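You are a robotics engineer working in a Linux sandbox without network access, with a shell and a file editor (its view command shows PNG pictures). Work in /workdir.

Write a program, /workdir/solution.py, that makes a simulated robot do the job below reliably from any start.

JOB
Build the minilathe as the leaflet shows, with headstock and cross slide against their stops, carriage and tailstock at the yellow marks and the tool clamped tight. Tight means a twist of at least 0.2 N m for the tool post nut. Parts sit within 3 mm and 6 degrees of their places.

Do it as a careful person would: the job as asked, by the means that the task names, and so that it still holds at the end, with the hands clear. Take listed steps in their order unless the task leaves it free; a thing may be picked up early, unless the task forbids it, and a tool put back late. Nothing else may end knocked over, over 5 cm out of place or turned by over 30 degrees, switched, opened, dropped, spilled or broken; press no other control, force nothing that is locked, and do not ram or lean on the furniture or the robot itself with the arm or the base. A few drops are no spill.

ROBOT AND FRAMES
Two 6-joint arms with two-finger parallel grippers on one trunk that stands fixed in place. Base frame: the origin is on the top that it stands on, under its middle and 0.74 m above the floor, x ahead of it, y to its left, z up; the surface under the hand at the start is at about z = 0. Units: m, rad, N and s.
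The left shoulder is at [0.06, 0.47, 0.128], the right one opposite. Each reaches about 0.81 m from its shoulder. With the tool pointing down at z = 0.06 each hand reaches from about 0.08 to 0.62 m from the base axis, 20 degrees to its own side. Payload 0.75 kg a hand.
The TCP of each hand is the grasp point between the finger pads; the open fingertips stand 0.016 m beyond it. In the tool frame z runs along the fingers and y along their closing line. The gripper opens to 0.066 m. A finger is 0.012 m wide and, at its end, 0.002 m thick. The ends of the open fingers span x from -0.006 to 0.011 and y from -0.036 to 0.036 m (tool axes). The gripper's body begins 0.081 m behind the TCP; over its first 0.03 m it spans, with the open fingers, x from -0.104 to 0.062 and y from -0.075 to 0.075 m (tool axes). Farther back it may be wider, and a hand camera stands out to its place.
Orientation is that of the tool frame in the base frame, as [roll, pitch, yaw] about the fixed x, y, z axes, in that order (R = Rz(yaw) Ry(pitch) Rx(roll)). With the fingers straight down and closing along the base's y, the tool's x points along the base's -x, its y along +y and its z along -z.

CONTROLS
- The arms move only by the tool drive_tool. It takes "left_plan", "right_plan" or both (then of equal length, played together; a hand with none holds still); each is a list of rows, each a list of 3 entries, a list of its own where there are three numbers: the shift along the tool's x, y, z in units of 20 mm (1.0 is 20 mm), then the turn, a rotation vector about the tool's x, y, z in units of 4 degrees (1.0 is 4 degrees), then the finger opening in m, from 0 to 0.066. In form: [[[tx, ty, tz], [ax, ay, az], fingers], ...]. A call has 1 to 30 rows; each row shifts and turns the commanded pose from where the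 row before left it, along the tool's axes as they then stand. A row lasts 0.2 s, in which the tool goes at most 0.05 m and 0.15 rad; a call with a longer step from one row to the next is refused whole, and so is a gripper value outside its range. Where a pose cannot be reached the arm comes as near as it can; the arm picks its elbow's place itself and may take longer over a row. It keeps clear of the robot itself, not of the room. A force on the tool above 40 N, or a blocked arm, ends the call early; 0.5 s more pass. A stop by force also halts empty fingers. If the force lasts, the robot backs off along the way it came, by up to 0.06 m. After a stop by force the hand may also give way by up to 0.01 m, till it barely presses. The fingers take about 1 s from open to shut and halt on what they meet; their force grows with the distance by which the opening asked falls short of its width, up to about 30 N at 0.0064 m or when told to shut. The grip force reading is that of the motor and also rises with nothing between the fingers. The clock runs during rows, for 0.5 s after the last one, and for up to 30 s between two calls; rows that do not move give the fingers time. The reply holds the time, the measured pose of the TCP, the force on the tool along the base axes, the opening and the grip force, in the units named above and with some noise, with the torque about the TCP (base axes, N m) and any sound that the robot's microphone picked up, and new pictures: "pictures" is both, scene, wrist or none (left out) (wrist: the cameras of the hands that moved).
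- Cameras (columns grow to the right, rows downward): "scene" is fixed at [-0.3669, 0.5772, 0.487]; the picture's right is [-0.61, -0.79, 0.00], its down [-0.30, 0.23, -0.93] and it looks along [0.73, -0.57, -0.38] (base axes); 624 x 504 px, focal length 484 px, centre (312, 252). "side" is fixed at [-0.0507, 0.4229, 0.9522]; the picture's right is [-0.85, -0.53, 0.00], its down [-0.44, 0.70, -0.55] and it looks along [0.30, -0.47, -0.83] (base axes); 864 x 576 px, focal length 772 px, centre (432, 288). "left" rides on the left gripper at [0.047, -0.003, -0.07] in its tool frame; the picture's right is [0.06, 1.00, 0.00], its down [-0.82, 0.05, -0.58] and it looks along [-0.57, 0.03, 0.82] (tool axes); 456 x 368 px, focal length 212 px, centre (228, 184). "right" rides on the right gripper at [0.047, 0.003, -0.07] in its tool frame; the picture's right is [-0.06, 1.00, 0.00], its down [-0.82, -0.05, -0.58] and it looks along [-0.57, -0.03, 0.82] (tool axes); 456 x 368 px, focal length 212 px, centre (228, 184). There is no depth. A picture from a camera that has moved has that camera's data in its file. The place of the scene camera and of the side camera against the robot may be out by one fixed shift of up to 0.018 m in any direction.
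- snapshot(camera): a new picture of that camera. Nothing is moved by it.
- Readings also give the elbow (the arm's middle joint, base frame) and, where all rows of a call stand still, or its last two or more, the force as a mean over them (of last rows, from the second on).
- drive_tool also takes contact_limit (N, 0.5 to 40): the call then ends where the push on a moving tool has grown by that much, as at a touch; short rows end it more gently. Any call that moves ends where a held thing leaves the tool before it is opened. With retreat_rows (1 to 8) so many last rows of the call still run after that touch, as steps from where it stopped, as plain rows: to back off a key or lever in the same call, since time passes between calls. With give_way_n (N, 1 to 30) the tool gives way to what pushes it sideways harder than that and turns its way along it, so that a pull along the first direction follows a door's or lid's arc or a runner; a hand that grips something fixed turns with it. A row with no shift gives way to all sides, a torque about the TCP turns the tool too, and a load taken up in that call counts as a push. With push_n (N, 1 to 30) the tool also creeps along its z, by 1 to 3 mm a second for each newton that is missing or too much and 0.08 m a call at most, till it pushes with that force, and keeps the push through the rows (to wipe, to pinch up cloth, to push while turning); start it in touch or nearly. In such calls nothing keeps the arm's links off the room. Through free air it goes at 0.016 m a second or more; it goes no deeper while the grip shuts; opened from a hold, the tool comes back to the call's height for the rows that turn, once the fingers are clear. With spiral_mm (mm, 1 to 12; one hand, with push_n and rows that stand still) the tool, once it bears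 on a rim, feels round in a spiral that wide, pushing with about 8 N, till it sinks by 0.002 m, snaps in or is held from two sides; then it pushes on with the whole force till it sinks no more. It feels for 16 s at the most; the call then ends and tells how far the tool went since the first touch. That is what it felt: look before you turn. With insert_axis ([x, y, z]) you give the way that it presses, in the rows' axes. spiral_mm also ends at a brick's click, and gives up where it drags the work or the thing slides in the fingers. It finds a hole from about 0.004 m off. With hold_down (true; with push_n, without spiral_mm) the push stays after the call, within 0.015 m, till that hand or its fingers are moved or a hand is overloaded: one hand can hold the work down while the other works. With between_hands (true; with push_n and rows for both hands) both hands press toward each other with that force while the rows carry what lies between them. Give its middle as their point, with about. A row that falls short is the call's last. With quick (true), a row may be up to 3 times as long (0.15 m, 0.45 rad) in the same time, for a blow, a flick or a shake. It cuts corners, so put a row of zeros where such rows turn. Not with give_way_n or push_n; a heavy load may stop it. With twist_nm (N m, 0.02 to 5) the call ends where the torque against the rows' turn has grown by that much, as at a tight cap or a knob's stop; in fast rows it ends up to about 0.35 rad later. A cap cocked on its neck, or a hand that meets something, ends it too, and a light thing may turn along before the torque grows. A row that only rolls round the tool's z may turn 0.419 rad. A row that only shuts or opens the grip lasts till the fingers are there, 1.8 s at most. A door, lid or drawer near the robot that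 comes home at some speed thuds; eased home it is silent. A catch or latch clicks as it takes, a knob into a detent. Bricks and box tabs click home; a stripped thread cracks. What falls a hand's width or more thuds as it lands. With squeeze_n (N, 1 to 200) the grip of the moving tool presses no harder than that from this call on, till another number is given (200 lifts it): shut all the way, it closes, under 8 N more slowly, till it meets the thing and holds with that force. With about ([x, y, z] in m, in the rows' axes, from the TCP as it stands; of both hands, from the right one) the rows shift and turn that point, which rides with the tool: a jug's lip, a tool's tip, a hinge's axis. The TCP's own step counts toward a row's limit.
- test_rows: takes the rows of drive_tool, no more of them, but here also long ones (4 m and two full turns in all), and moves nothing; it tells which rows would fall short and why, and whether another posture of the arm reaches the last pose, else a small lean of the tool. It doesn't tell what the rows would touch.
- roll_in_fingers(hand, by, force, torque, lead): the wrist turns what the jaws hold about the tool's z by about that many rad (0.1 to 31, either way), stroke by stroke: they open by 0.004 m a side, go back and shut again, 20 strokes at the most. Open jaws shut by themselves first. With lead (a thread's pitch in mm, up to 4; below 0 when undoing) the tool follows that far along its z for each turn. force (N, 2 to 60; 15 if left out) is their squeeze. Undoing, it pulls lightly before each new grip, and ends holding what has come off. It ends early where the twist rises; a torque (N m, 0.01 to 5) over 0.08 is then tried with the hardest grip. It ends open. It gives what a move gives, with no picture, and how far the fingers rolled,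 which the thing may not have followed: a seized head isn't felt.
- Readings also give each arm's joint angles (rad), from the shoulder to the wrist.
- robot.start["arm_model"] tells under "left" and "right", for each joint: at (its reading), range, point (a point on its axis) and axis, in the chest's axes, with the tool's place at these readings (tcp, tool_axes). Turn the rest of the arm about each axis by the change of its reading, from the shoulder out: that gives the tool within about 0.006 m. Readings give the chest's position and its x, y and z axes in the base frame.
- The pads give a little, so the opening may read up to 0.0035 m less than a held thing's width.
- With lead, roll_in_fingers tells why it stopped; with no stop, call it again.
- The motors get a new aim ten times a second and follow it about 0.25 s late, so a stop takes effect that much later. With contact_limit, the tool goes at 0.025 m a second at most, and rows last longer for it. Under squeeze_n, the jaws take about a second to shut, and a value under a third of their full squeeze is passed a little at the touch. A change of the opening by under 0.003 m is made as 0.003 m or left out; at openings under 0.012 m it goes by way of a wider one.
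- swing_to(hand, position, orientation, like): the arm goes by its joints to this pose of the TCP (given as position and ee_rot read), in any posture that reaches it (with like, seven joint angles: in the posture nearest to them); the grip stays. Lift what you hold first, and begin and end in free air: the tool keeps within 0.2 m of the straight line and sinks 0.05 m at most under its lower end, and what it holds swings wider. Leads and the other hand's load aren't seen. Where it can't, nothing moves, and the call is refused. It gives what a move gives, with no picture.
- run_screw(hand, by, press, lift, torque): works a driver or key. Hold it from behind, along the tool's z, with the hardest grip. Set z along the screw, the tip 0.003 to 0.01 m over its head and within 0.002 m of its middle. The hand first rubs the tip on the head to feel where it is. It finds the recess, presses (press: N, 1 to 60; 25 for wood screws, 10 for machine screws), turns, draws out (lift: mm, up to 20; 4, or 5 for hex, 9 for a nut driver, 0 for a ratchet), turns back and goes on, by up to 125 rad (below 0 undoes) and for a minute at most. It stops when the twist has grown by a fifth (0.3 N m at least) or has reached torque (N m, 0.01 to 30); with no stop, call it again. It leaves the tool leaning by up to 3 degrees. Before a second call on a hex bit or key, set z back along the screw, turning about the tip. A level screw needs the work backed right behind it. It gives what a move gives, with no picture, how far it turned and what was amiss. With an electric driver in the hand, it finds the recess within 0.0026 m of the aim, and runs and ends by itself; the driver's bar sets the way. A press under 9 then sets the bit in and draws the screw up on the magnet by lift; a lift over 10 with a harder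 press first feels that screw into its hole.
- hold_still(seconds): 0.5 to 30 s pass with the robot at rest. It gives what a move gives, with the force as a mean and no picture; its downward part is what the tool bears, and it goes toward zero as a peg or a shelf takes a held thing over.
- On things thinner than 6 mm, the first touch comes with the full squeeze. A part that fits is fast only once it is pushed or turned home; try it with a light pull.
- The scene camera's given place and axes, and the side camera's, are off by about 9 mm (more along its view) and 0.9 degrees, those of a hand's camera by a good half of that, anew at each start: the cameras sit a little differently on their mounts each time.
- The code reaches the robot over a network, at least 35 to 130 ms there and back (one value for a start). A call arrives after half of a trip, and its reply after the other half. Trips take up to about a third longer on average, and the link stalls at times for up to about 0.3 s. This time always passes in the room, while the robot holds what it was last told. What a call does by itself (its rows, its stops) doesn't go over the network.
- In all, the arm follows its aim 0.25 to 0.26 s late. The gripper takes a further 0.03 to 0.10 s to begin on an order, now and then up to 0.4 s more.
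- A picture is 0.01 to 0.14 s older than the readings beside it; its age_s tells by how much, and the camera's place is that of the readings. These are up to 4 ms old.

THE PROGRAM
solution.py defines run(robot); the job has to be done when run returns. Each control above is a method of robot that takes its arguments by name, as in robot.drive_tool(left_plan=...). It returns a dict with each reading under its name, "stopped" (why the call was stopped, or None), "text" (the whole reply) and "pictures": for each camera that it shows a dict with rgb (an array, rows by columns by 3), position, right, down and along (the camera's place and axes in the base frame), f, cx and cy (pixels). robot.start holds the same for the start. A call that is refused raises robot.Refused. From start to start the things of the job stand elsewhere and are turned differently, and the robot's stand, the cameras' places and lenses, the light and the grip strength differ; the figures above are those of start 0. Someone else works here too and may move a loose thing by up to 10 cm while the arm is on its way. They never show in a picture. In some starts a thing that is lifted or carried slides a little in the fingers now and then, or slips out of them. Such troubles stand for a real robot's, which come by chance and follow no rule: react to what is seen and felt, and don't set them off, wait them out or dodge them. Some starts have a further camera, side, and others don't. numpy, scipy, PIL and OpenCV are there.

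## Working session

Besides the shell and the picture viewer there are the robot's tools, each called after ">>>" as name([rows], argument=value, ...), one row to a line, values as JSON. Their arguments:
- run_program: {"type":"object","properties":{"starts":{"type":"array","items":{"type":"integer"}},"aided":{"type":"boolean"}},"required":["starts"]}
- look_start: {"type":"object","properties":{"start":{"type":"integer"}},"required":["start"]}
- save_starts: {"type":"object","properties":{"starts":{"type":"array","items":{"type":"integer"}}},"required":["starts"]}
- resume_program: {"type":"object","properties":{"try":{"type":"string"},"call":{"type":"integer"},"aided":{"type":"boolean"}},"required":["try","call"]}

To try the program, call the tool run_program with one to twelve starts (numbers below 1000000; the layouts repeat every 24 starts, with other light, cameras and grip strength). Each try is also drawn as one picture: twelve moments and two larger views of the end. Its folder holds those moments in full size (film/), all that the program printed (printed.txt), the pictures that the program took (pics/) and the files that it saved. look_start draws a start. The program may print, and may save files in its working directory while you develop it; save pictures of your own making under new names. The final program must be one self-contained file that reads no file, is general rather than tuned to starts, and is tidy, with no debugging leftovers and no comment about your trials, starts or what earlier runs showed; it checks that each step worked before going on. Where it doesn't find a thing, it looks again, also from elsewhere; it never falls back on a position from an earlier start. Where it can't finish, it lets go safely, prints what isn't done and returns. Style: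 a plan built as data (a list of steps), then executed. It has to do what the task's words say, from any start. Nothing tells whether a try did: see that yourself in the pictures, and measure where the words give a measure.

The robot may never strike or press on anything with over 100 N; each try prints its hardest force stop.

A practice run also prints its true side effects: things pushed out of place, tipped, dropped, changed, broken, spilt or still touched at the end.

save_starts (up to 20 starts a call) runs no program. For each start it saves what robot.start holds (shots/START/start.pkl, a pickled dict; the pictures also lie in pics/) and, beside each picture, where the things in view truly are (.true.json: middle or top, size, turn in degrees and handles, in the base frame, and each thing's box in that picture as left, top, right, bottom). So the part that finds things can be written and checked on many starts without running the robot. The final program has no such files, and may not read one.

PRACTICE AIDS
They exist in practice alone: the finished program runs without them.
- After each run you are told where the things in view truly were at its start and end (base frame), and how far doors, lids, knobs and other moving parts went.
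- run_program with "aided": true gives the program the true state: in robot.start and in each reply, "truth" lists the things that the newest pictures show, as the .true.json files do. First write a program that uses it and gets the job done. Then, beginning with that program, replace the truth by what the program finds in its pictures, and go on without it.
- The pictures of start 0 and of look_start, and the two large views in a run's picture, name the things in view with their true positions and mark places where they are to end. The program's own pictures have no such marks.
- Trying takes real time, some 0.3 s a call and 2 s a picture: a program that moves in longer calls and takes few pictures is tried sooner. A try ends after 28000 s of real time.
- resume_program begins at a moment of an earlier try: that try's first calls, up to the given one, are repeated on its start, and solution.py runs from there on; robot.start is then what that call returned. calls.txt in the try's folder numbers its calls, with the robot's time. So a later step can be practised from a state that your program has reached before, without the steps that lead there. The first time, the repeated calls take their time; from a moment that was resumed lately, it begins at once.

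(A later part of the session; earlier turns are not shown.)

```bash
cd /workdir && sed -n 18,260p runs/030_start45/notes.txt | cut -c1-165
```

```text
   354 c67 p52 close post [ 147.84 -262.16    6.37] 3 [('post', 2850, 0.87)]
   378 c71 p55    way round nut 3 -41.2
   378 c71 p55 close nut [465.35 -58.93   6.45] 3 [('nut', 1510, 0.87)]
   378 c71 p55 STEP headstock
   378 c71 p55 STEP headstock
   378 c71 p55  plan headstock right cost 1.7 stop 0 w 45   tilt 15 15
   394 c74 p56   standoff right [ 0.87  0.72 -0.29  0.09 -0.15  0.  ] 0.89/311
   394 c74 p56   way round -11.0
   401 c79 p60   gripped [-0.2   0.31  0.65  0.34 -0.01 -0.09] 0.86/315 width 45.6 45.4
   404 c81 p62   lifted [-2.43  0.81 -1.58  0.23  0.3   0.31] 0.87/292 trim [ 0.01 -0.04  0.14  0.    0.01  0.  ]
   404 c81 p62  plan headstock right cost 1.1 stop 0 w 46   tilt 14 15
   408 c82 p62   followed headstock [  0.33 299.8 ] 0.81/307 [-0.01  0.01 -2.35  0.28 -0.06 -0.13]
   408 c82 p63   brought [-2.7   0.2  -2.07  0.56 -0.03  0.45] 0.81/307 slip [-0.03 -1.96  1.65 -0.44 -0.1   0.02]
   411 c83 p64     line 4.2 [-0.39  0.   12.34] 0.4 0.80/307 0.60/107
   412 c84 p65     line 4.8 [ 0.72 -0.01  0.92] 0.3 0.79/308 0.61/119
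   414 c85 p66     line 2.1 [-0.4   0.01  0.25] 0.4 0.80/307 0.62/126
   415 c86 p67     push 3.6 -> 259.9 [-0.97  0.01 -0.79] 0.6 0 bias [0.  0.  0.4] onto [ 0.   -0.03 -0.  ] 0.81/308 0.63/130
   416 c87 p68     push 1.5 -> 259.7 [-0.67  0.01 -0.41] 0.4 1 bias [0.  0.  0.4] onto [ 0.02 -0.07 -0.  ] 0.81/305 0.62/128
   419 c88 p69     push 2.5 -> 254.3 [-0.03  0.    0.87] 0.5 0 bias [-0.01  0.    0.59] onto [ 0.06 -0.11 -0.  ] 0.82/308 0.64/133
   420 c89 p70     push 12.5 -> 242.2 [-0.31  0.    0.47] 0.3 0 bias [-0.13  0.    0.54] onto [-0.   -0.06 -0.  ] 0.81/321 0.57/188
   423 c90 p71     push 36.5 -> 208.1 [-0.45  0.01  0.32] 0.2 0 bias [-0.26  0.    0.45] onto [-0.03 -0.18 -0.  ] 0.79/322 0.74/258
   425 c91 p72     push 40 -> 169.4 [-0.38  0.    0.34] 0.2 0 bias [-0.31  0.    0.41] onto [-0.11 -0.18 -0.  ] 0.77/321 0.76/212
   427 c92 p73     push 40 -> 131.7 [-0.35  0.    0.43] 0.4 0 bias [-0.32  0.    0.41] onto [-0.14 -0.19 -0.  ] 0.75/320 0.82/142
   429 c93 p74     push 40 -> 94.0 [-0.25  0.    0.42] 0.4 0 bias [-0.29  0.    0.42] onto [-0.24 -0.19 -0.  ] 0.77/316 0.97/145
   431 c94 p75     push 40 -> 56.9 [-0.17  0.    0.54] 0.5 0 bias [-0.25  0.    0.47] onto [-0.36 -0.15 -0.  ] 0.77/319 0.95/120
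   433 c95 p76     push 40 -> 18.8 [-0.31  0.    0.48] 0.4 0 bias [-0.27  0.    0.47] onto [-0.41 -0.15 -0.  ] 0.77/314 0.96/133
   435 c96 p77     push 19.6 -> 1.1 [-0.2   0.    0.41] 0.4 0 bias [-0.24  0.    0.45] onto [-0.43 -0.16 -0.  ] 0.76/312 0.96/133
   436 c97 p78     push 1.9 -> 0.9 [-0.19  0.    0.48] 0.4 1 bias [-0.22  0.    0.46] onto [-0.45 -0.16 -0.  ] 0.76/311 0.96/134
   443 c102 p81   released 0.6 [ 0.01 -0.    0.32] 0.5 0.77/279
   443 c102 p81 STEP gear
   443 c102 p81  plan gear left cost 5.4 shaft 0 w 42   tilt 19 21
   454 c105 p82   standoff left [ 0.8  -1.01  0.73  0.95 -0.32  0.18] 0.82/84
   454 c105 p82   way round -17.9
   462 c110 p86   gripped [-0.31 -0.21  0.58  0.15 -0.17  0.01] 0.74/99 width 41.8 42
   465 c112 p88   lifted [ 0.94 -0.64 -0.04  0.19  0.   -0.04] 0.76/89 trim [ 0.02  0.04 -0.03 -0.01 -0.08  0.08]
   465 c112 p88  plan gear left cost 3.9 shaft 0 w 42   tilt 21 22
   470 c113 p89   brought [ 2.28  0.74  0.05 -0.12 -0.08  0.79] 0.73/92 slip [-0.01  0.09  0.01 -0.33 -0.03 -0.05]
   472 c114 p90     line 6.2 [ 0.78 -0.04 11.65] 0.3 0.79/87 0.88/165
   473 c115 p91     line 6.2 [ 1.06 -0.02 -0.73] 0.6 0.77/84 0.88/197
   474 c116 p92     line 0.8 [-0.48  0.01 -0.79] 0.2 0.76/79 0.87/200
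   476 c117 p93     line 1.4 [-0.48  0.01  0.38] 0.1 0.75/80 0.88/204
   477 c118 p94     push 2.9 -> 15.0 [ 0.64 -0.01  0.02] 0.3 0 bias [0. 0. 0.] onto [ 0.15 -0.84  0.04] 0.76/80 0.87/189
   478 c119 p95     push 1.5 -> 14.8 [ 0.41 -0.01 -0.01] 0.4 1 bias [-0.22  0.   -0.15] onto [ 0.2  -1.1   0.07] 0.75/80 0.86/195
   481 c120 p96     push 2.5 -> 12.4 [ 0.32 -0.01  0.65] 0.6 0 bias [-0.01 -0.    0.17] onto [ 0.28 -1.31  0.09] 0.75/79 0.88/199
   482 c121 p97     push 6.4 -> 5.6 [-0.01 -0.    0.62] 0.4 0 bias [-0.01 -0.    0.35] onto [ 0.23 -1.44  0.12] 0.77/77 0.87/207
   484 c122 p98     push 5.6 -> 1.2 [ 0.11 -0.    0.06] 0.4 0 bias [ 0.04 -0.    0.23] onto [ 0.18 -2.16  0.11] 0.71/69 0.85/186
   485 c123 p99     push 1.2 -> 1.3 [ 0.29 -0.01  0.25] 0.3 1 bias [ 0.14 -0.01  0.24] onto [ 0.17 -3.2   0.11] 0.82/68 0.85/184
   490 c127 p101   released 1.1 [-0.05  0.    0.02] 0.8 0.79/78
   490 c127 p101 STEP headstock
   506 c131 p103   inspected heads 3.2/0.9/1.2 
             -> heads 3.3/0.3/0.5
   506 c131 p103  plan headstock right cost 2.2 stop 0 w 45   tilt 30 30
   516 c134 p104   standoff right [ 2.49  1.74  1.26  0.4  -0.18  0.24] 0.75/325
   516 c134 p104   way round -11.9
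   525 c140 p109   gripped [ 0.33 -0.25  0.07 -0.01 -0.1   0.29] 0.75/312 width 45.6 45.4
   525 c140 p109  plan headstock right cost 1.1 stop 0 w 46   tilt 30 30
   526 c141 p110     push 4.5 -> 0.7 [-0.07  0.    0.05] 0.3 0 bias [-0.03  0.    0.26] onto [0.01 0.   0.  ] 0.76/292 0.94/132
   527 c142 p111     push 1.5 -> 0.1 [-0.28  0.    0.15] 0.2 0 bias [-0.13  0.    0.22] onto [0.02 0.   0.  ] 0.77/290 0.94/129
   534 c147 p114   released 0.3 [-0.    0.    0.08] 0.2 0.71/281
   534 c147 p114 STEP chuck
   534 c147 p114  plan chuck right cost 4.7 shaft 0 w 47   tilt 33 30
   540 c149 p115   standoff right [ 0.37  0.66 -0.05  0.43  0.39  0.41] 0.91/91
   540 c149 p115   way round -38.0
   548 c155 p120   gripped [-0.46  0.03  0.51 -0.17  0.06  0.01] 0.93/99 width 47.5 47
   551 c157 p122   lifted [-1.26  0.32 -2.98  0.23  0.3  -0.21] 0.91/86 trim [-0.   -0.    0.27  0.2  -0.29 -0.13]
   551 c157 p122  plan chuck right cost 2.3 shaft 0 w 48   tilt 33 30
   556 c158 p123   brought [ 1.53  2.31  3.37  0.27 -0.14 -0.13] 0.81/83 slip [-0.04  0.    0.05  0.03 -0.18  0.16]
   558 c159 p124     line 3.8 [-0.06  0.02 12.85] 0.2 0.78/95 0.80/26
   559 c160 p125     line 4.3 [0.25 0.   1.62] 0.4 0.74/98 0.78/122
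   561 c161 p126     line 2.5 [-2.65  0.02 -2.54] 0.1 0.71/89 0.85/157
   562 c162 p127     line 2.2 [ 0.47 -0.02 -1.64] 0.3 0.69/88 0.83/159
   563 c163 p128     line 2.5 [ 0.45 -0.01  0.01] 0.3 0.73/94 0.83/131
   564 c164 p129     push 4.0 -> 13.3 [ 0.02 -0.   -0.27] 0.1 0 bias [0. 0. 0.] onto [-0.   -0.22 -0.02] 0.75/95 0.83/131
   566 c165 p130     push 1.5 -> 11.8 [-0.26 -0.   -0.34] 0.2 0 bias [-0.11 -0.   -0.13] onto [-0.05 -0.31 -0.03] 0.77/95 0.82/131
   567 c166 p131     push 7.0 -> 5.4 [ 0.04 -0.01 -0.43] 0.1 0 bias [-0.05 -0.   -0.25] onto [ 0.   -0.37 -0.04] 0.80/98 0.82/124
   568 c167 p132     push 6.8 -> 0.2 [ 0.22 -0.01 -0.43] 0.3 0 bias [ 0.06 -0.   -0.32] onto [-0.02 -0.37 -0.02] 0.80/98 0.82/125
   570 c168 p133     push 1.6 -> 0.2 [ 0.32 -0.01 -0.38] 0.3 1 bias [ 0.16 -0.01 -0.35] onto [ 0.   -0.41 -0.01] 0.80/99 0.81/125
   576 c173 p136   released 0.5 [ 0.1  -0.   -0.13] 0.9 0.62/92
   576 c173 p136 STEP motor
   576 c173 p136  plan motor left cost 7.0 drop 0 w 44   tilt 14 15
   589 c176 p137   standoff left [-2.58  3.21 -0.76 -0.49  0.38 -0.39] 0.87/376
   589 c176 p137   way round -33.6
   596 c181 p141   gripped [ 0.33 -0.52  0.68  0.23 -0.07 -0.04] 0.88/394 width 43.7 43.6
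   598 c183 p143   lifted [ 0.91  0.64 -4.45  0.55  0.42 -0.17] 0.88/371 trim [ 0.03  0.42 -0.44  0.1   0.22  0.19]
   598 c183 p143  plan motor left cost 2.7 drop 0 w 44   tilt 16 15
   609 c185 p144   brought [ 1.68  0.36 -2.48 -0.06  0.09  0.02] 0.89/372 slip [-0.14 -0.11 -0.06  0.12 -0.16 -0.11]
   611 c186 p145     line 16.2 [-0.13  0.51 -0.  ] 0.4 0.88/372 0.00/0
   612 c187 p146     line 3.3 [ 0.28 -0.12  0.  ] 0.1 0.87/371 0.83/18
   613 c188 p147     line 1.1 [-0.29  1.11 -0.01] 0.1 0.86/371 0.77/23
   615 c189 p148     line 1.8 [-0.1  -0.61  0.  ] 0.3 0.87/372 0.92/18
   616 c190 p149     push 3.3 -> 7.1 [-0.16  0.29 -0.  ] 0.3 0 bias [-0.06  0.12 -0.  ] onto [-0.01  0.12  0.02] 0.87/373 0.79/25
   617 c191 p150     push 5.7 -> 1.7 [-0.06  0.23 -0.  ] 0.4 0 bias [-0.06  0.16 -0.  ] onto [-0.03  0.27  0.05] 0.88/372 0.86/22
   619 c192 p151     push 2.5 -> -0.0 [-0.07  0.3   0.  ] 0.4 0 bias [-0.07  0.22 -0.  ] onto [0.01 0.31 0.08] 0.88/371 0.81/25
   624 c196 p153   released -0.7 [-0.06  0.09 -0.  ] 0.2 0.93/363
   624 c196 p153 STEP guard
   624 c196 p153  plan guard left cost 3.0 drop 0 w 54   tilt 15 15
   630 c198 p154   standoff left [ 0.87 -0.26  1.55 -0.39  0.29 -0.19] 0.94/317
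   630 c198 p154   way round -70.2
   638 c203 p158   gripped [-0.07  0.33 -0.55  0.15  0.17 -0.25] 0.93/323 width 53.9 54.4
   641 c205 p160   lifted [ 0.2   0.29 -1.3  -0.12 -0.01 -0.08] 0.92/285 trim [ 0.05 -0.    0.12 -0.07 -0.11  0.11]
   641 c205 p160  plan guard left cost 2.5 drop 0 w 54   tilt 15 15
   644 c206 p161   brought [-2.18  1.53 -0.35  0.09  0.08  0.09] 0.93/284 slip [-0.02  0.06  0.05 -0.05  0.01 -0.02]
   646 c207 p162     line 16.9 [ 0.6  32.09  0.  ] 0.1 0.94/283 0.00/0
   647 c208 p163     line 17.5 [ 1.   31.87  0.  ] 0.3 0.94/282 0.00/0
   649 c209 p164     line 9.1 [ 0.02 10.83  0.  ] 0.4 0.95/282 0.97/66
   651 c210 p165     line 4.8 [ 0.52 -0.36 -0.  ] 0.4 0.94/282 0.92/94
   652 c211 p166     line 3.0 [ 0.17 -1.8  -0.  ] 0.3 0.94/284 0.96/88
   653 c212 p167     line 3.3 [-0.15 -0.71 -0.  ] 0.4 0.94/285 0.97/87
   655 c213 p168     line 1.0 [1.26 1.05 0.  ] 0.3 0.94/284 0.97/82
   656 c214 p169     push 2.5 -> 11.0 [-0.55  0.49  0.  ] 0.2 0 bias [0. 0. 0.] onto [0.02 0.01 0.  ] 0.94/285 0.96/84
   657 c215 p170     push 1.5 -> 9.8 [-0.17 -0.06 -0.  ] 0.1 0 bias [0. 0. 0.] onto [ 0.02 -0.01 -0.  ] 0.94/285 0.96/86
   659 c216 p171     push 1.5 -> 8.8 [-0.18 -0.03 -0.  ] 0.1 0 bias [-0.07 -0.01 -0.  ] onto [ 0.02 -0.02 -0.  ] 0.95/284 0.97/84
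   660 c217 p172     push 6.8 -> 2.1 [ 0.22 -0.18 -0.  ] 0.0 0 bias [ 0.04 -0.08 -0.  ] onto [ 0.03 -0.09 -0.  ] 0.94/284 0.94/111
   661 c218 p173     push 2.9 -> -0.1 [ 0.32 -0.33 -0.  ] 0.1 0 bias [ 0.15 -0.18 -0.  ] onto [ 0.05 -0.11 -0.  ] 0.93/283 0.89/115
   668 c223 p176   released 0.1 [ 0.13 -0.13 -0.  ] 0.1 0.88/280
   668 c223 p176 STEP carriage
   668 c223 p176  plan carriage right cost 6.4 mark 0 w 44   tilt 10 30
   680 c226 p177   standoff right [ 2.8   0.38  0.22 -1.49 -0.34  0.52] 0.84/268
   680 c226 p177   way round -40.3
   688 c232 p182   gripped [ 0.09  0.26  0.36  0.19 -0.04 -0.06] 0.92/347 width 43.7 43.7
   691 c234 p184   lifted [-2.42 -0.71 -0.59  0.14  0.42 -0.08] 0.95/313 trim [-0.17 -0.1   0.15  0.16  0.05 -0.21]
   691 c234 p184  plan carriage right cost 2.6 mark 0 w 44   tilt 12 30
   696 c235 p185   brought [-1.27  0.62  0.92 -0.23 -0.21  0.38] 0.95/310 slip [ 0.03  0.03  0.22 -0.28  0.   -0.01]
   697 c236 p186     line 4.2 [-0.45  0.   12.  ] 0.5 0.96/306 0.96/185
   699 c237 p187     line 4.9 [-0.62  0.01 -0.09] 0.2 0.96/303 0.97/175
   700 c238 p188     line 1.7 [-1.1   0.01 -0.52] 0.4 0.96/302 0.96/170
   701 c239 p189     line 1.4 [ 1.11 -0.01  0.11] 0.5 0.96/303 0.97/177
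   702 c240 p190     line 2.0 [ 0.26 -0.    0.44] 0.3 0.95/301 0.97/174
   704 c241 p191     push 3.5 -> 152.1 [-0.66  0.01 -0.94] 0.5 0 bias [0.  0.  0.4] onto [0.01 0.01 0.  ] 0.96/301 0.97/175
   705 c242 p192     push 1.8 -> 152.0 [-0.43  0.   -0.81] 0.4 1 bias [0.  0.  0.4] onto [-0.04  0.03  0.  ] 0.96/301 0.97/172
   707 c243 p193     push 2.5 -> 152.0 [ 0.14 -0.   -0.7 ] 0.3 2 bias [0.  0.  0.4] onto [-0.07  0.03  0.  ] 0.96/301 0.97/175
   710 c244 p194     push 2.5 -> 152.0 [ 0.35 -0.   -0.48] 0.3 3 bias [ 0.05 -0.    0.58] onto [-0.12  0.06  0.  ] 0.96/301 0.97/177
   712 c245 p195     push 2.5 -> 152.0 [ 0.52 -0.01 -0.44] 0.3 4 bias [ 0.05 -0.    0.58] onto [-0.17  0.06  0.  ] 0.96/302 0.97/176
   715 c246 p196     push 2.5 -> 151.6 [ 0.73 -0.01 -0.22] 0.5 5 bias [ 0.05 -0.    0.58] onto [-0.1   0.04  0.  ] 0.96/303 0.97/186
   718 c247 p197     push 2.5 -> 142.0 [-0.41  0.    1.04] 1.5 0 bias [-0.13  0.    0.77] onto [-0.21  0.15  0.  ] 0.96/306 0.96/182
   719 c248 p198     push 20.6 -> 121.5 [-0.26  0.    0.86] 0.3 0 bias [-0.18  0.    0.8 ] onto [-0.25  0.28  0.  ] 0.95/306 0.96/176
   721 c249 p199     push 40 -> 81.7 [-0.26  0.    0.52] 0.3 0 bias [-0.21  0.    0.69] onto [-0.09  0.36  0.  ] 0.95/286 0.94/240
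   723 c250 p200     push 40 -> 43.2 [-0.55  0.01  0.49] 0.5 0 bias [-0.35  0.    0.61] onto [0.03 0.3  0.  ] 0.95/293 0.94/352
   726 c251 p201     push 40 -> 5.7 [-0.61  0.01  0.25] 0.5 0 bias [-0.45  0.01  0.47] onto [0.17 0.33 0.  ] 0.95/287 0.94/376
   727 c252 p202     push 5.7 -> 1.6 [ 0.11 -0.    0.27] 0.4 0 bias [-0.22  0.    0.39] onto [0.13 0.33 0.  ] 0.95/286 0.93/360
   728 c253 p203     push 1.6 -> 0.9 [-0.25  0.    0.8 ] 0.4 0 bias [-0.23  0.    0.55] onto [0.14 0.3  0.  ] 0.95/288 0.93/357
   729 c254 p204     push 0.9 -> 1.0 [-0.54  0.01  0.45] 0.2 1 bias [-0.35  0.    0.51] onto [0.12 0.28 0.  ] 0.95/288 0.93/354
   735 c258 p206   released 1.4 [-0.61  0.01  0.2 ] 0.2 0.92/221
   735 c258 p206 STEP carriage
   752 c262 p208   inspected carri 1.4/0.6/0.2 
             -> carri 2.0/0.4/0.2
   752 c262 p208  plan carriage right cost 5.6 mark 0 w 44   tilt 45 45
   767 c265 p209   standoff right [ 1.47  1.07  2.32  0.33  0.05 -0.05] 0.96/200
   767 c265 p209   way round -82.4
   774 c270 p213   gripped [ 0.34 -0.16 -0.63 -0.2   0.01  0.22] 0.88/160 width 43.7 43.7
   774 c270 p213  plan carriage right cost 2.8 mark 0 w 44   tilt 45 45
   775 c271 p214     push 2.1 -> 1.2 [-0.08  0.    0.4 ] 0.5 0 bias [-0.03  0.    0.4 ] onto [-0.14 -0.02 -0.  ] 0.89/149 0.85/213
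   776 c272 p215     push 1.2 -> 0.9 [ 0.03 -0.    0.4 ] 0.6 1 bias [-0.01  0.    0.4 ] onto [-0.15 -0.03 -0.  ] 0.88/147 0.86/204
   782 c276 p217   released 0.6 [ 0.15 -0.    0.18] 0.3 0.97/203
   782 c276 p217 STEP slide
   782 c276 p217  plan slide right cost 8.6 stop 0 w 6  odd tilt 31 30
   789 c278 p218   standoff right [ 0.05 -2.22 -2.57  0.34  0.87 -0.13] 0.88/207
   789 c278 p218   way round -inf
   797 c285 p224   gripped [ 0.41 -0.65  0.25  0.15  0.03 -0.01] 0.87/228 width 5.1 5.7
   800 c287 p226   lifted [-1.02 -2.25 -5.05 -0.45  0.3   0.14] 0.90/228 trim [ 0.    0.11  0.17  0.04 -0.   -0.12]
   800 c287 p226  plan slide right cost 1.3 stop 0 w 5   tilt 30 30
   806 c288 p227   brought [ 2.29  0.16  1.13 -0.02 -0.16 -0.66] 0.88/241 slip [-0.02  0.1  -0.1   0.06 -0.1   0.02]
   808 c289 p228     line 3.9 [ 0.02  0.92 11.44] 0.4 0.86/251 0.83/115
   809 c290 p229     line 4.7 [0.01 0.59 0.91] 0.3 0.90/249 0.80/112
   810 c291 p230     line 2.0 [-0.03 -1.26 -1.68] 0.4 0.89/248 0.79/116
   812 c292 p231     line 2.4 [-0.02 -0.79 -0.78] 0.5 0.90/246 0.81/114
   813 c293 p232     line 1.1 [0.02 1.01 2.06] 0.5 0.87/250 0.80/112
   814 c294 p233     push 2.6 -> 74.4 [-0.   -0.2  -0.25] 0.3 0 bias [0.  0.  0.4] onto [-0.05  0.04 -0.  ] 0.88/247 0.82/120
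   815 c295 p234     push 1.5 -> 73.7 [ 0.   -0.03  0.5 ] 0.2 0 bias [0.  0.  0.4] onto [-0.    0.1   0.01] 0.89/249 0.80/118
   817 c296 p235     push 1.5 -> 72.0 [0.02 0.81 0.17] 0.5 0 bias [0.01 0.32 0.31] onto [-0.13  0.02  0.03] 0.89/248 0.80/122
   818 c297 p236     push 8.2 -> 64.3 [0.01 0.46 0.16] 0.2 0 bias [0.01 0.38 0.25] onto [-0.1  -0.04  0.08] 0.90/244 0.74/150
   820 c298 p237     push 23.6 -> 41.0 [0.01 0.35 0.23] 0.4 0 bias [0.01 0.36 0.24] onto [-0.03  0.08  0.07] 0.91/242 0.66/188
   822 c299 p238     push 40 -> 1.4 [0.02 0.71 0.15] 0.4 0 bias [0.01 0.5  0.2 ] onto [0.17 0.46 0.08] 0.93/216 0.76/151
   824 c300 p239     push 2.2 -> 0.0 [0.02 0.69 0.25] 0.2 0 bias [0.02 0.58 0.22] onto [0.35 1.8  0.1 ] 0.94/221 0.77/137
   828 c303 p239   followed headstock [ 0.44 69.6 ] 0.66/61 [-0.08  5.98  0.37 -0.36  0.19 -0.58]
   832 c304 p241   released 0.2 [0.01 0.22 0.27] 0.2 0.90/218
   832 c304 p241 STEP headstock
   832 c304 p241   inspected heads -5.0/0.9/0.6 
             -> heads -5.0/0.0/0.0
   832 c304 p241  plan headstock right cost 21.7 stop 0 w 45   tilt 15 15
   840 c306 p242   standoff right [ 0.41  0.88  1.2  -1.66  0.04 -0.6 ] 0.35/19
   840 c306 p242   way round 0.0
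   846 c308 p243   followed motor [  0.33 246.6 ] 0.83/250 [ 0.1   0.    1.45  0.36 -0.31  0.04] [ 0.03 -0.01 -0.02  0.01 -0.01 -0.01]
   865 c312 p247   gripped [-0.28 -0.1   0.61 -0.07  0.08  0.23] 0.00/0 width 45.6 45.4
   865 c312 p247  plan headstock right cost 7.9 stop 0 w 46   tilt 16 15
   866 c313 p248     push -2.4 -> -1.3 [ 0.05 -0.    0.5 ] 1.3 0 bias [ 0.02 -0.    0.44] onto [-0.04 -0.   -0.  ] 0.00/0 0.40/10
   867 c314 p249     push -0.5 -> -1.0 [ 0.13 -0.    0.16] 0.7 0 bias [ 0.07 -0.    0.33] onto [-0.04 -0.01 -0.  ] 0.00/0 0.00/0
   868 c315 p250     push -0.2 -> -0.7 [ 0.12 -0.   -0.1 ] 0.2 0 bias [ 0.09 -0.    0.15] onto [-0.04 -0.01 -0.  ] 0.00/0 0.00/0
   870 c316 p251     push 0.1 -> -1.0 [ 0.26 -0.   -0.12] 0.4 0 bias [ 0.16 -0.    0.04] onto [-0.04 -0.01 -0.  ] 0.00/0 0.00/0
   871 c317 p252     push -0.2 -> -1.1 [ 0.34 -0.   -0.11] 0.5 1 bias [ 0.23 -0.   -0.02] onto [-0.04 -0.02 -0.  ] 0.23/8 0.00/0
   874 c318 p253     push -0.3 -> 0.1 [ 0.17 -0.   -0.4 ] 0.3 0 bias [ 0.2  -0.   -0.17] onto [-0.04 -0.02 -0.  ] 0.21/9 0.00/0
   881 c321 p253   followed guard [  0.49 166.3 ] 0.69/206 [ 0.18 -0.07  3.57 -0.31  0.31  0.12]
   884 c322 p254   followed guard [  0.5 132.3] 0.96/106 [-0.08 -0.26 -3.92  0.66 -0.39 -0.21]
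   888 c323 p256   released 1.7 [-0.03  0.   -0.53] 0.6 0.20/9
   888 c323 p256 STEP motor
   899 c326 p258   inspected motor 1.4/0.5/0.2 
             -> motor 1.1/0.2/0.2
   899 c326 p258 STEP post
   899 c326 p258  plan post right cost 6.9 drop 0 w 30   tilt 1 0
   907 c328 p259   standoff right [ 2.9  -0.63 -1.7   0.19 -0.16 -0.86] 0.81/128
   907 c328 p259   way round -10.6
   913 c333 p263   gripped [-0.15 -0.19  0.11  0.04 -0.07  0.27] 0.78/164 width 29.3 29.8
   916 c335 p265   lifted [-0.64 -1.56 -0.68 -0.01 -0.11  0.11] 0.88/128 trim [-0.06 -0.15  0.21  0.08 -0.14 -0.14]
   916 c335 p265  plan post right cost 3.4 drop 0 w 29   tilt 0 0
   919 c336 p266   brought [-0.38  1.94  0.18  0.13  0.21 -0.25] 0.85/131 slip [ 0.03 -0.01  0.13 -0.19  0.1   0.06]
   923 c337 p267     line 16.8 [-0.84  0.79 -0.  ] 0.3 0.81/131 0.94/126
   927 c338 p268     line 5.9 [-0.3   1.66 -0.01] 0.5 0.80/131 0.93/130
   930 c339 p269     line 2.7 [-0.92  0.17 -0.  ] 0.3 0.84/131 0.93/123
   934 c340 p270     line 1.8 [-0.7  -0.33  0.  ] 0.2 0.84/131 0.95/125
   936 c341 p271     line 1.9 [-0.41  0.03 -0.  ] 0.1 0.86/131 0.94/123
   937 c342 p272     push 3.4 -> 29.4 [ 0.02  0.22 -0.  ] 0.4 0 bias [0. 0. 0.] onto [ 0.07 -0.01 -0.06] 0.86/131 0.94/126
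   938 c343 p273     push 1.5 -> 27.6 [-0.42 -0.58  0.01] 0.1 0 bias [-0.17 -0.23  0.  ] onto [ 0.08 -0.03 -0.15] 0.90/131 0.95/121
   940 c344 p274     push 5.1 -> 23.3 [ 0.18 -0.08  0.  ] 0.3 0 bias [-0.03 -0.17  0.  ] onto [ 0.13  0.04 -0.21] 0.88/131 0.96/125
   941 c345 p275     push 13.5 -> 9.7 [ 0.08 -0.45  0.01] 0.4 0 bias [ 0.01 -0.28  0.01] onto [ 0.18 -0.02 -0.26] 0.76/123 0.91/150
   943 c346 p276     push 10.5 -> 0.4 [ 0.43  0.07 -0.  ] 0.4 0 bias [ 0.18 -0.14  0.  ] onto [ 0.1  -0.05 -0.35] 0.77/119 0.88/158
   944 c347 p277     push 1.2 -> 0.4 [ 0.46  0.09 -0.  ] 0.8 1 bias [ 0.29 -0.05 -0.  ] onto [ 0.04 -0.03 -0.4 ] 0.79/121 0.91/182
   950 c351 p279   released 0.8 [ 0.26 -0.06  0.  ] 0.5 0.87/117
   950 c351 p279 STEP tool
   950 c351 p279  plan tool right cost 8.0 drop 0 w 8   tilt 15 15
   961 c354 p280   standoff right [ 2.01  1.6   1.44  0.21 -0.34 -0.06] 0.71/64
   961 c354 p280   way round -3.6
   970 c361 p286   gripped [-0.69  1.13 -0.45  0.06 -0.   -0.05] 0.77/74 width 6.7 7.6
   972 c363 p288   lifted [-0.09 -0.67  0.99 -0.    0.16 -0.19] 0.97/22 trim [ 0.04 -0.08  0.07 -0.14  0.03  0.14]
   972 c363 p288  plan tool right cost 5.4 drop 0 w 7   tilt 15 15
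   976 c364 p289   brought [-0.42 -0.95 -4.07  0.09  0.18  0.37] 0.97/23 slip [ 0.08  0.05  0.1  -0.01  0.09  0.17]
   977 c365 p290     line 16.1 [-0.74 -1.    0.01] 0.5 0.97/22 0.86/15
   979 c366 p291     line 5.0 [ 0.83 -0.87  0.01] 0.5 0.98/20 0.00/0
   980 c367 p292     line 0.1 [ 0.75 -1.41  0.02] 0.3 0.98/19 0.00/0
   982 c368 p293     line 1.1 [-0.37 -0.48  0.  ] 0.2 0.98/19 0.00/0
   983 c369 p294     push 2.6 -> 3.4 [0.9  0.16 0.  ] 0.3 0 bias [0. 0. 0.] onto [-0.41  0.05  0.11] 0.97/21 0.00/0
   985 c370 p295     push 1.5 -> 1.8 [ 0.75  0.07 -0.  ] 0.3 0 bias [ 0.3   0.03 -0.  ] onto [-0.56  0.02  0.24] 0.97/20 0.00/0
   986 c371 p296     push 2.6 -> 0.1 [ 1.56 -1.01  0.01] 0.4 0 bias [ 0.81 -0.39  0.  ] onto [-0.59 -0.01  0.38] 0.98/20 0.00/0
   992 c375 p298   released 0.5 [ 0.11 -0.67 -0.01] 0.5 0.63/60
   992 c375 p298 STEP ring
   992 c375 p298  plan ring right cost 8.1 drop 0 w 32   tilt 0 1
  1007 c378 p299   standoff right [ 3.37  0.92  2.4   0.03 -0.38  0.01] 0.93/68
  1007 c378 p299   way round -inf
  1014 c384 p304   gripped [-0.12 -0.32 -0.55 -0.02  0.07 -0.19] 0.95/91 width 30.6 31.8
  1017 c386 p306   lifted [ 0.27 -0.29 -0.51 -0.4  -0.64  0.14] 0.79/68 trim [ 0.   -0.03  0.11 -0.06 -0.17  0.  ]
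  1017 c386 p306  plan ring right cost 3.5 drop 0 w 31   tilt 1 1
  1026 c388 p307   brought [-2.03  0.81 -0.17 -0.1  -0.01 -0.13] 0.82/73 slip [ 0.09 -0.18 -0.03 -0.3  -0.04 -0.03]
  1028 c389 p308     line 16.2 [-0.31 -0.76 -0.01] 0.3 0.81/73 0.89/80
  1030 c390 p309     line 5.2 [ 0.37 -0.09 -0.  ] 0.6 0.90/74 0.91/68
```

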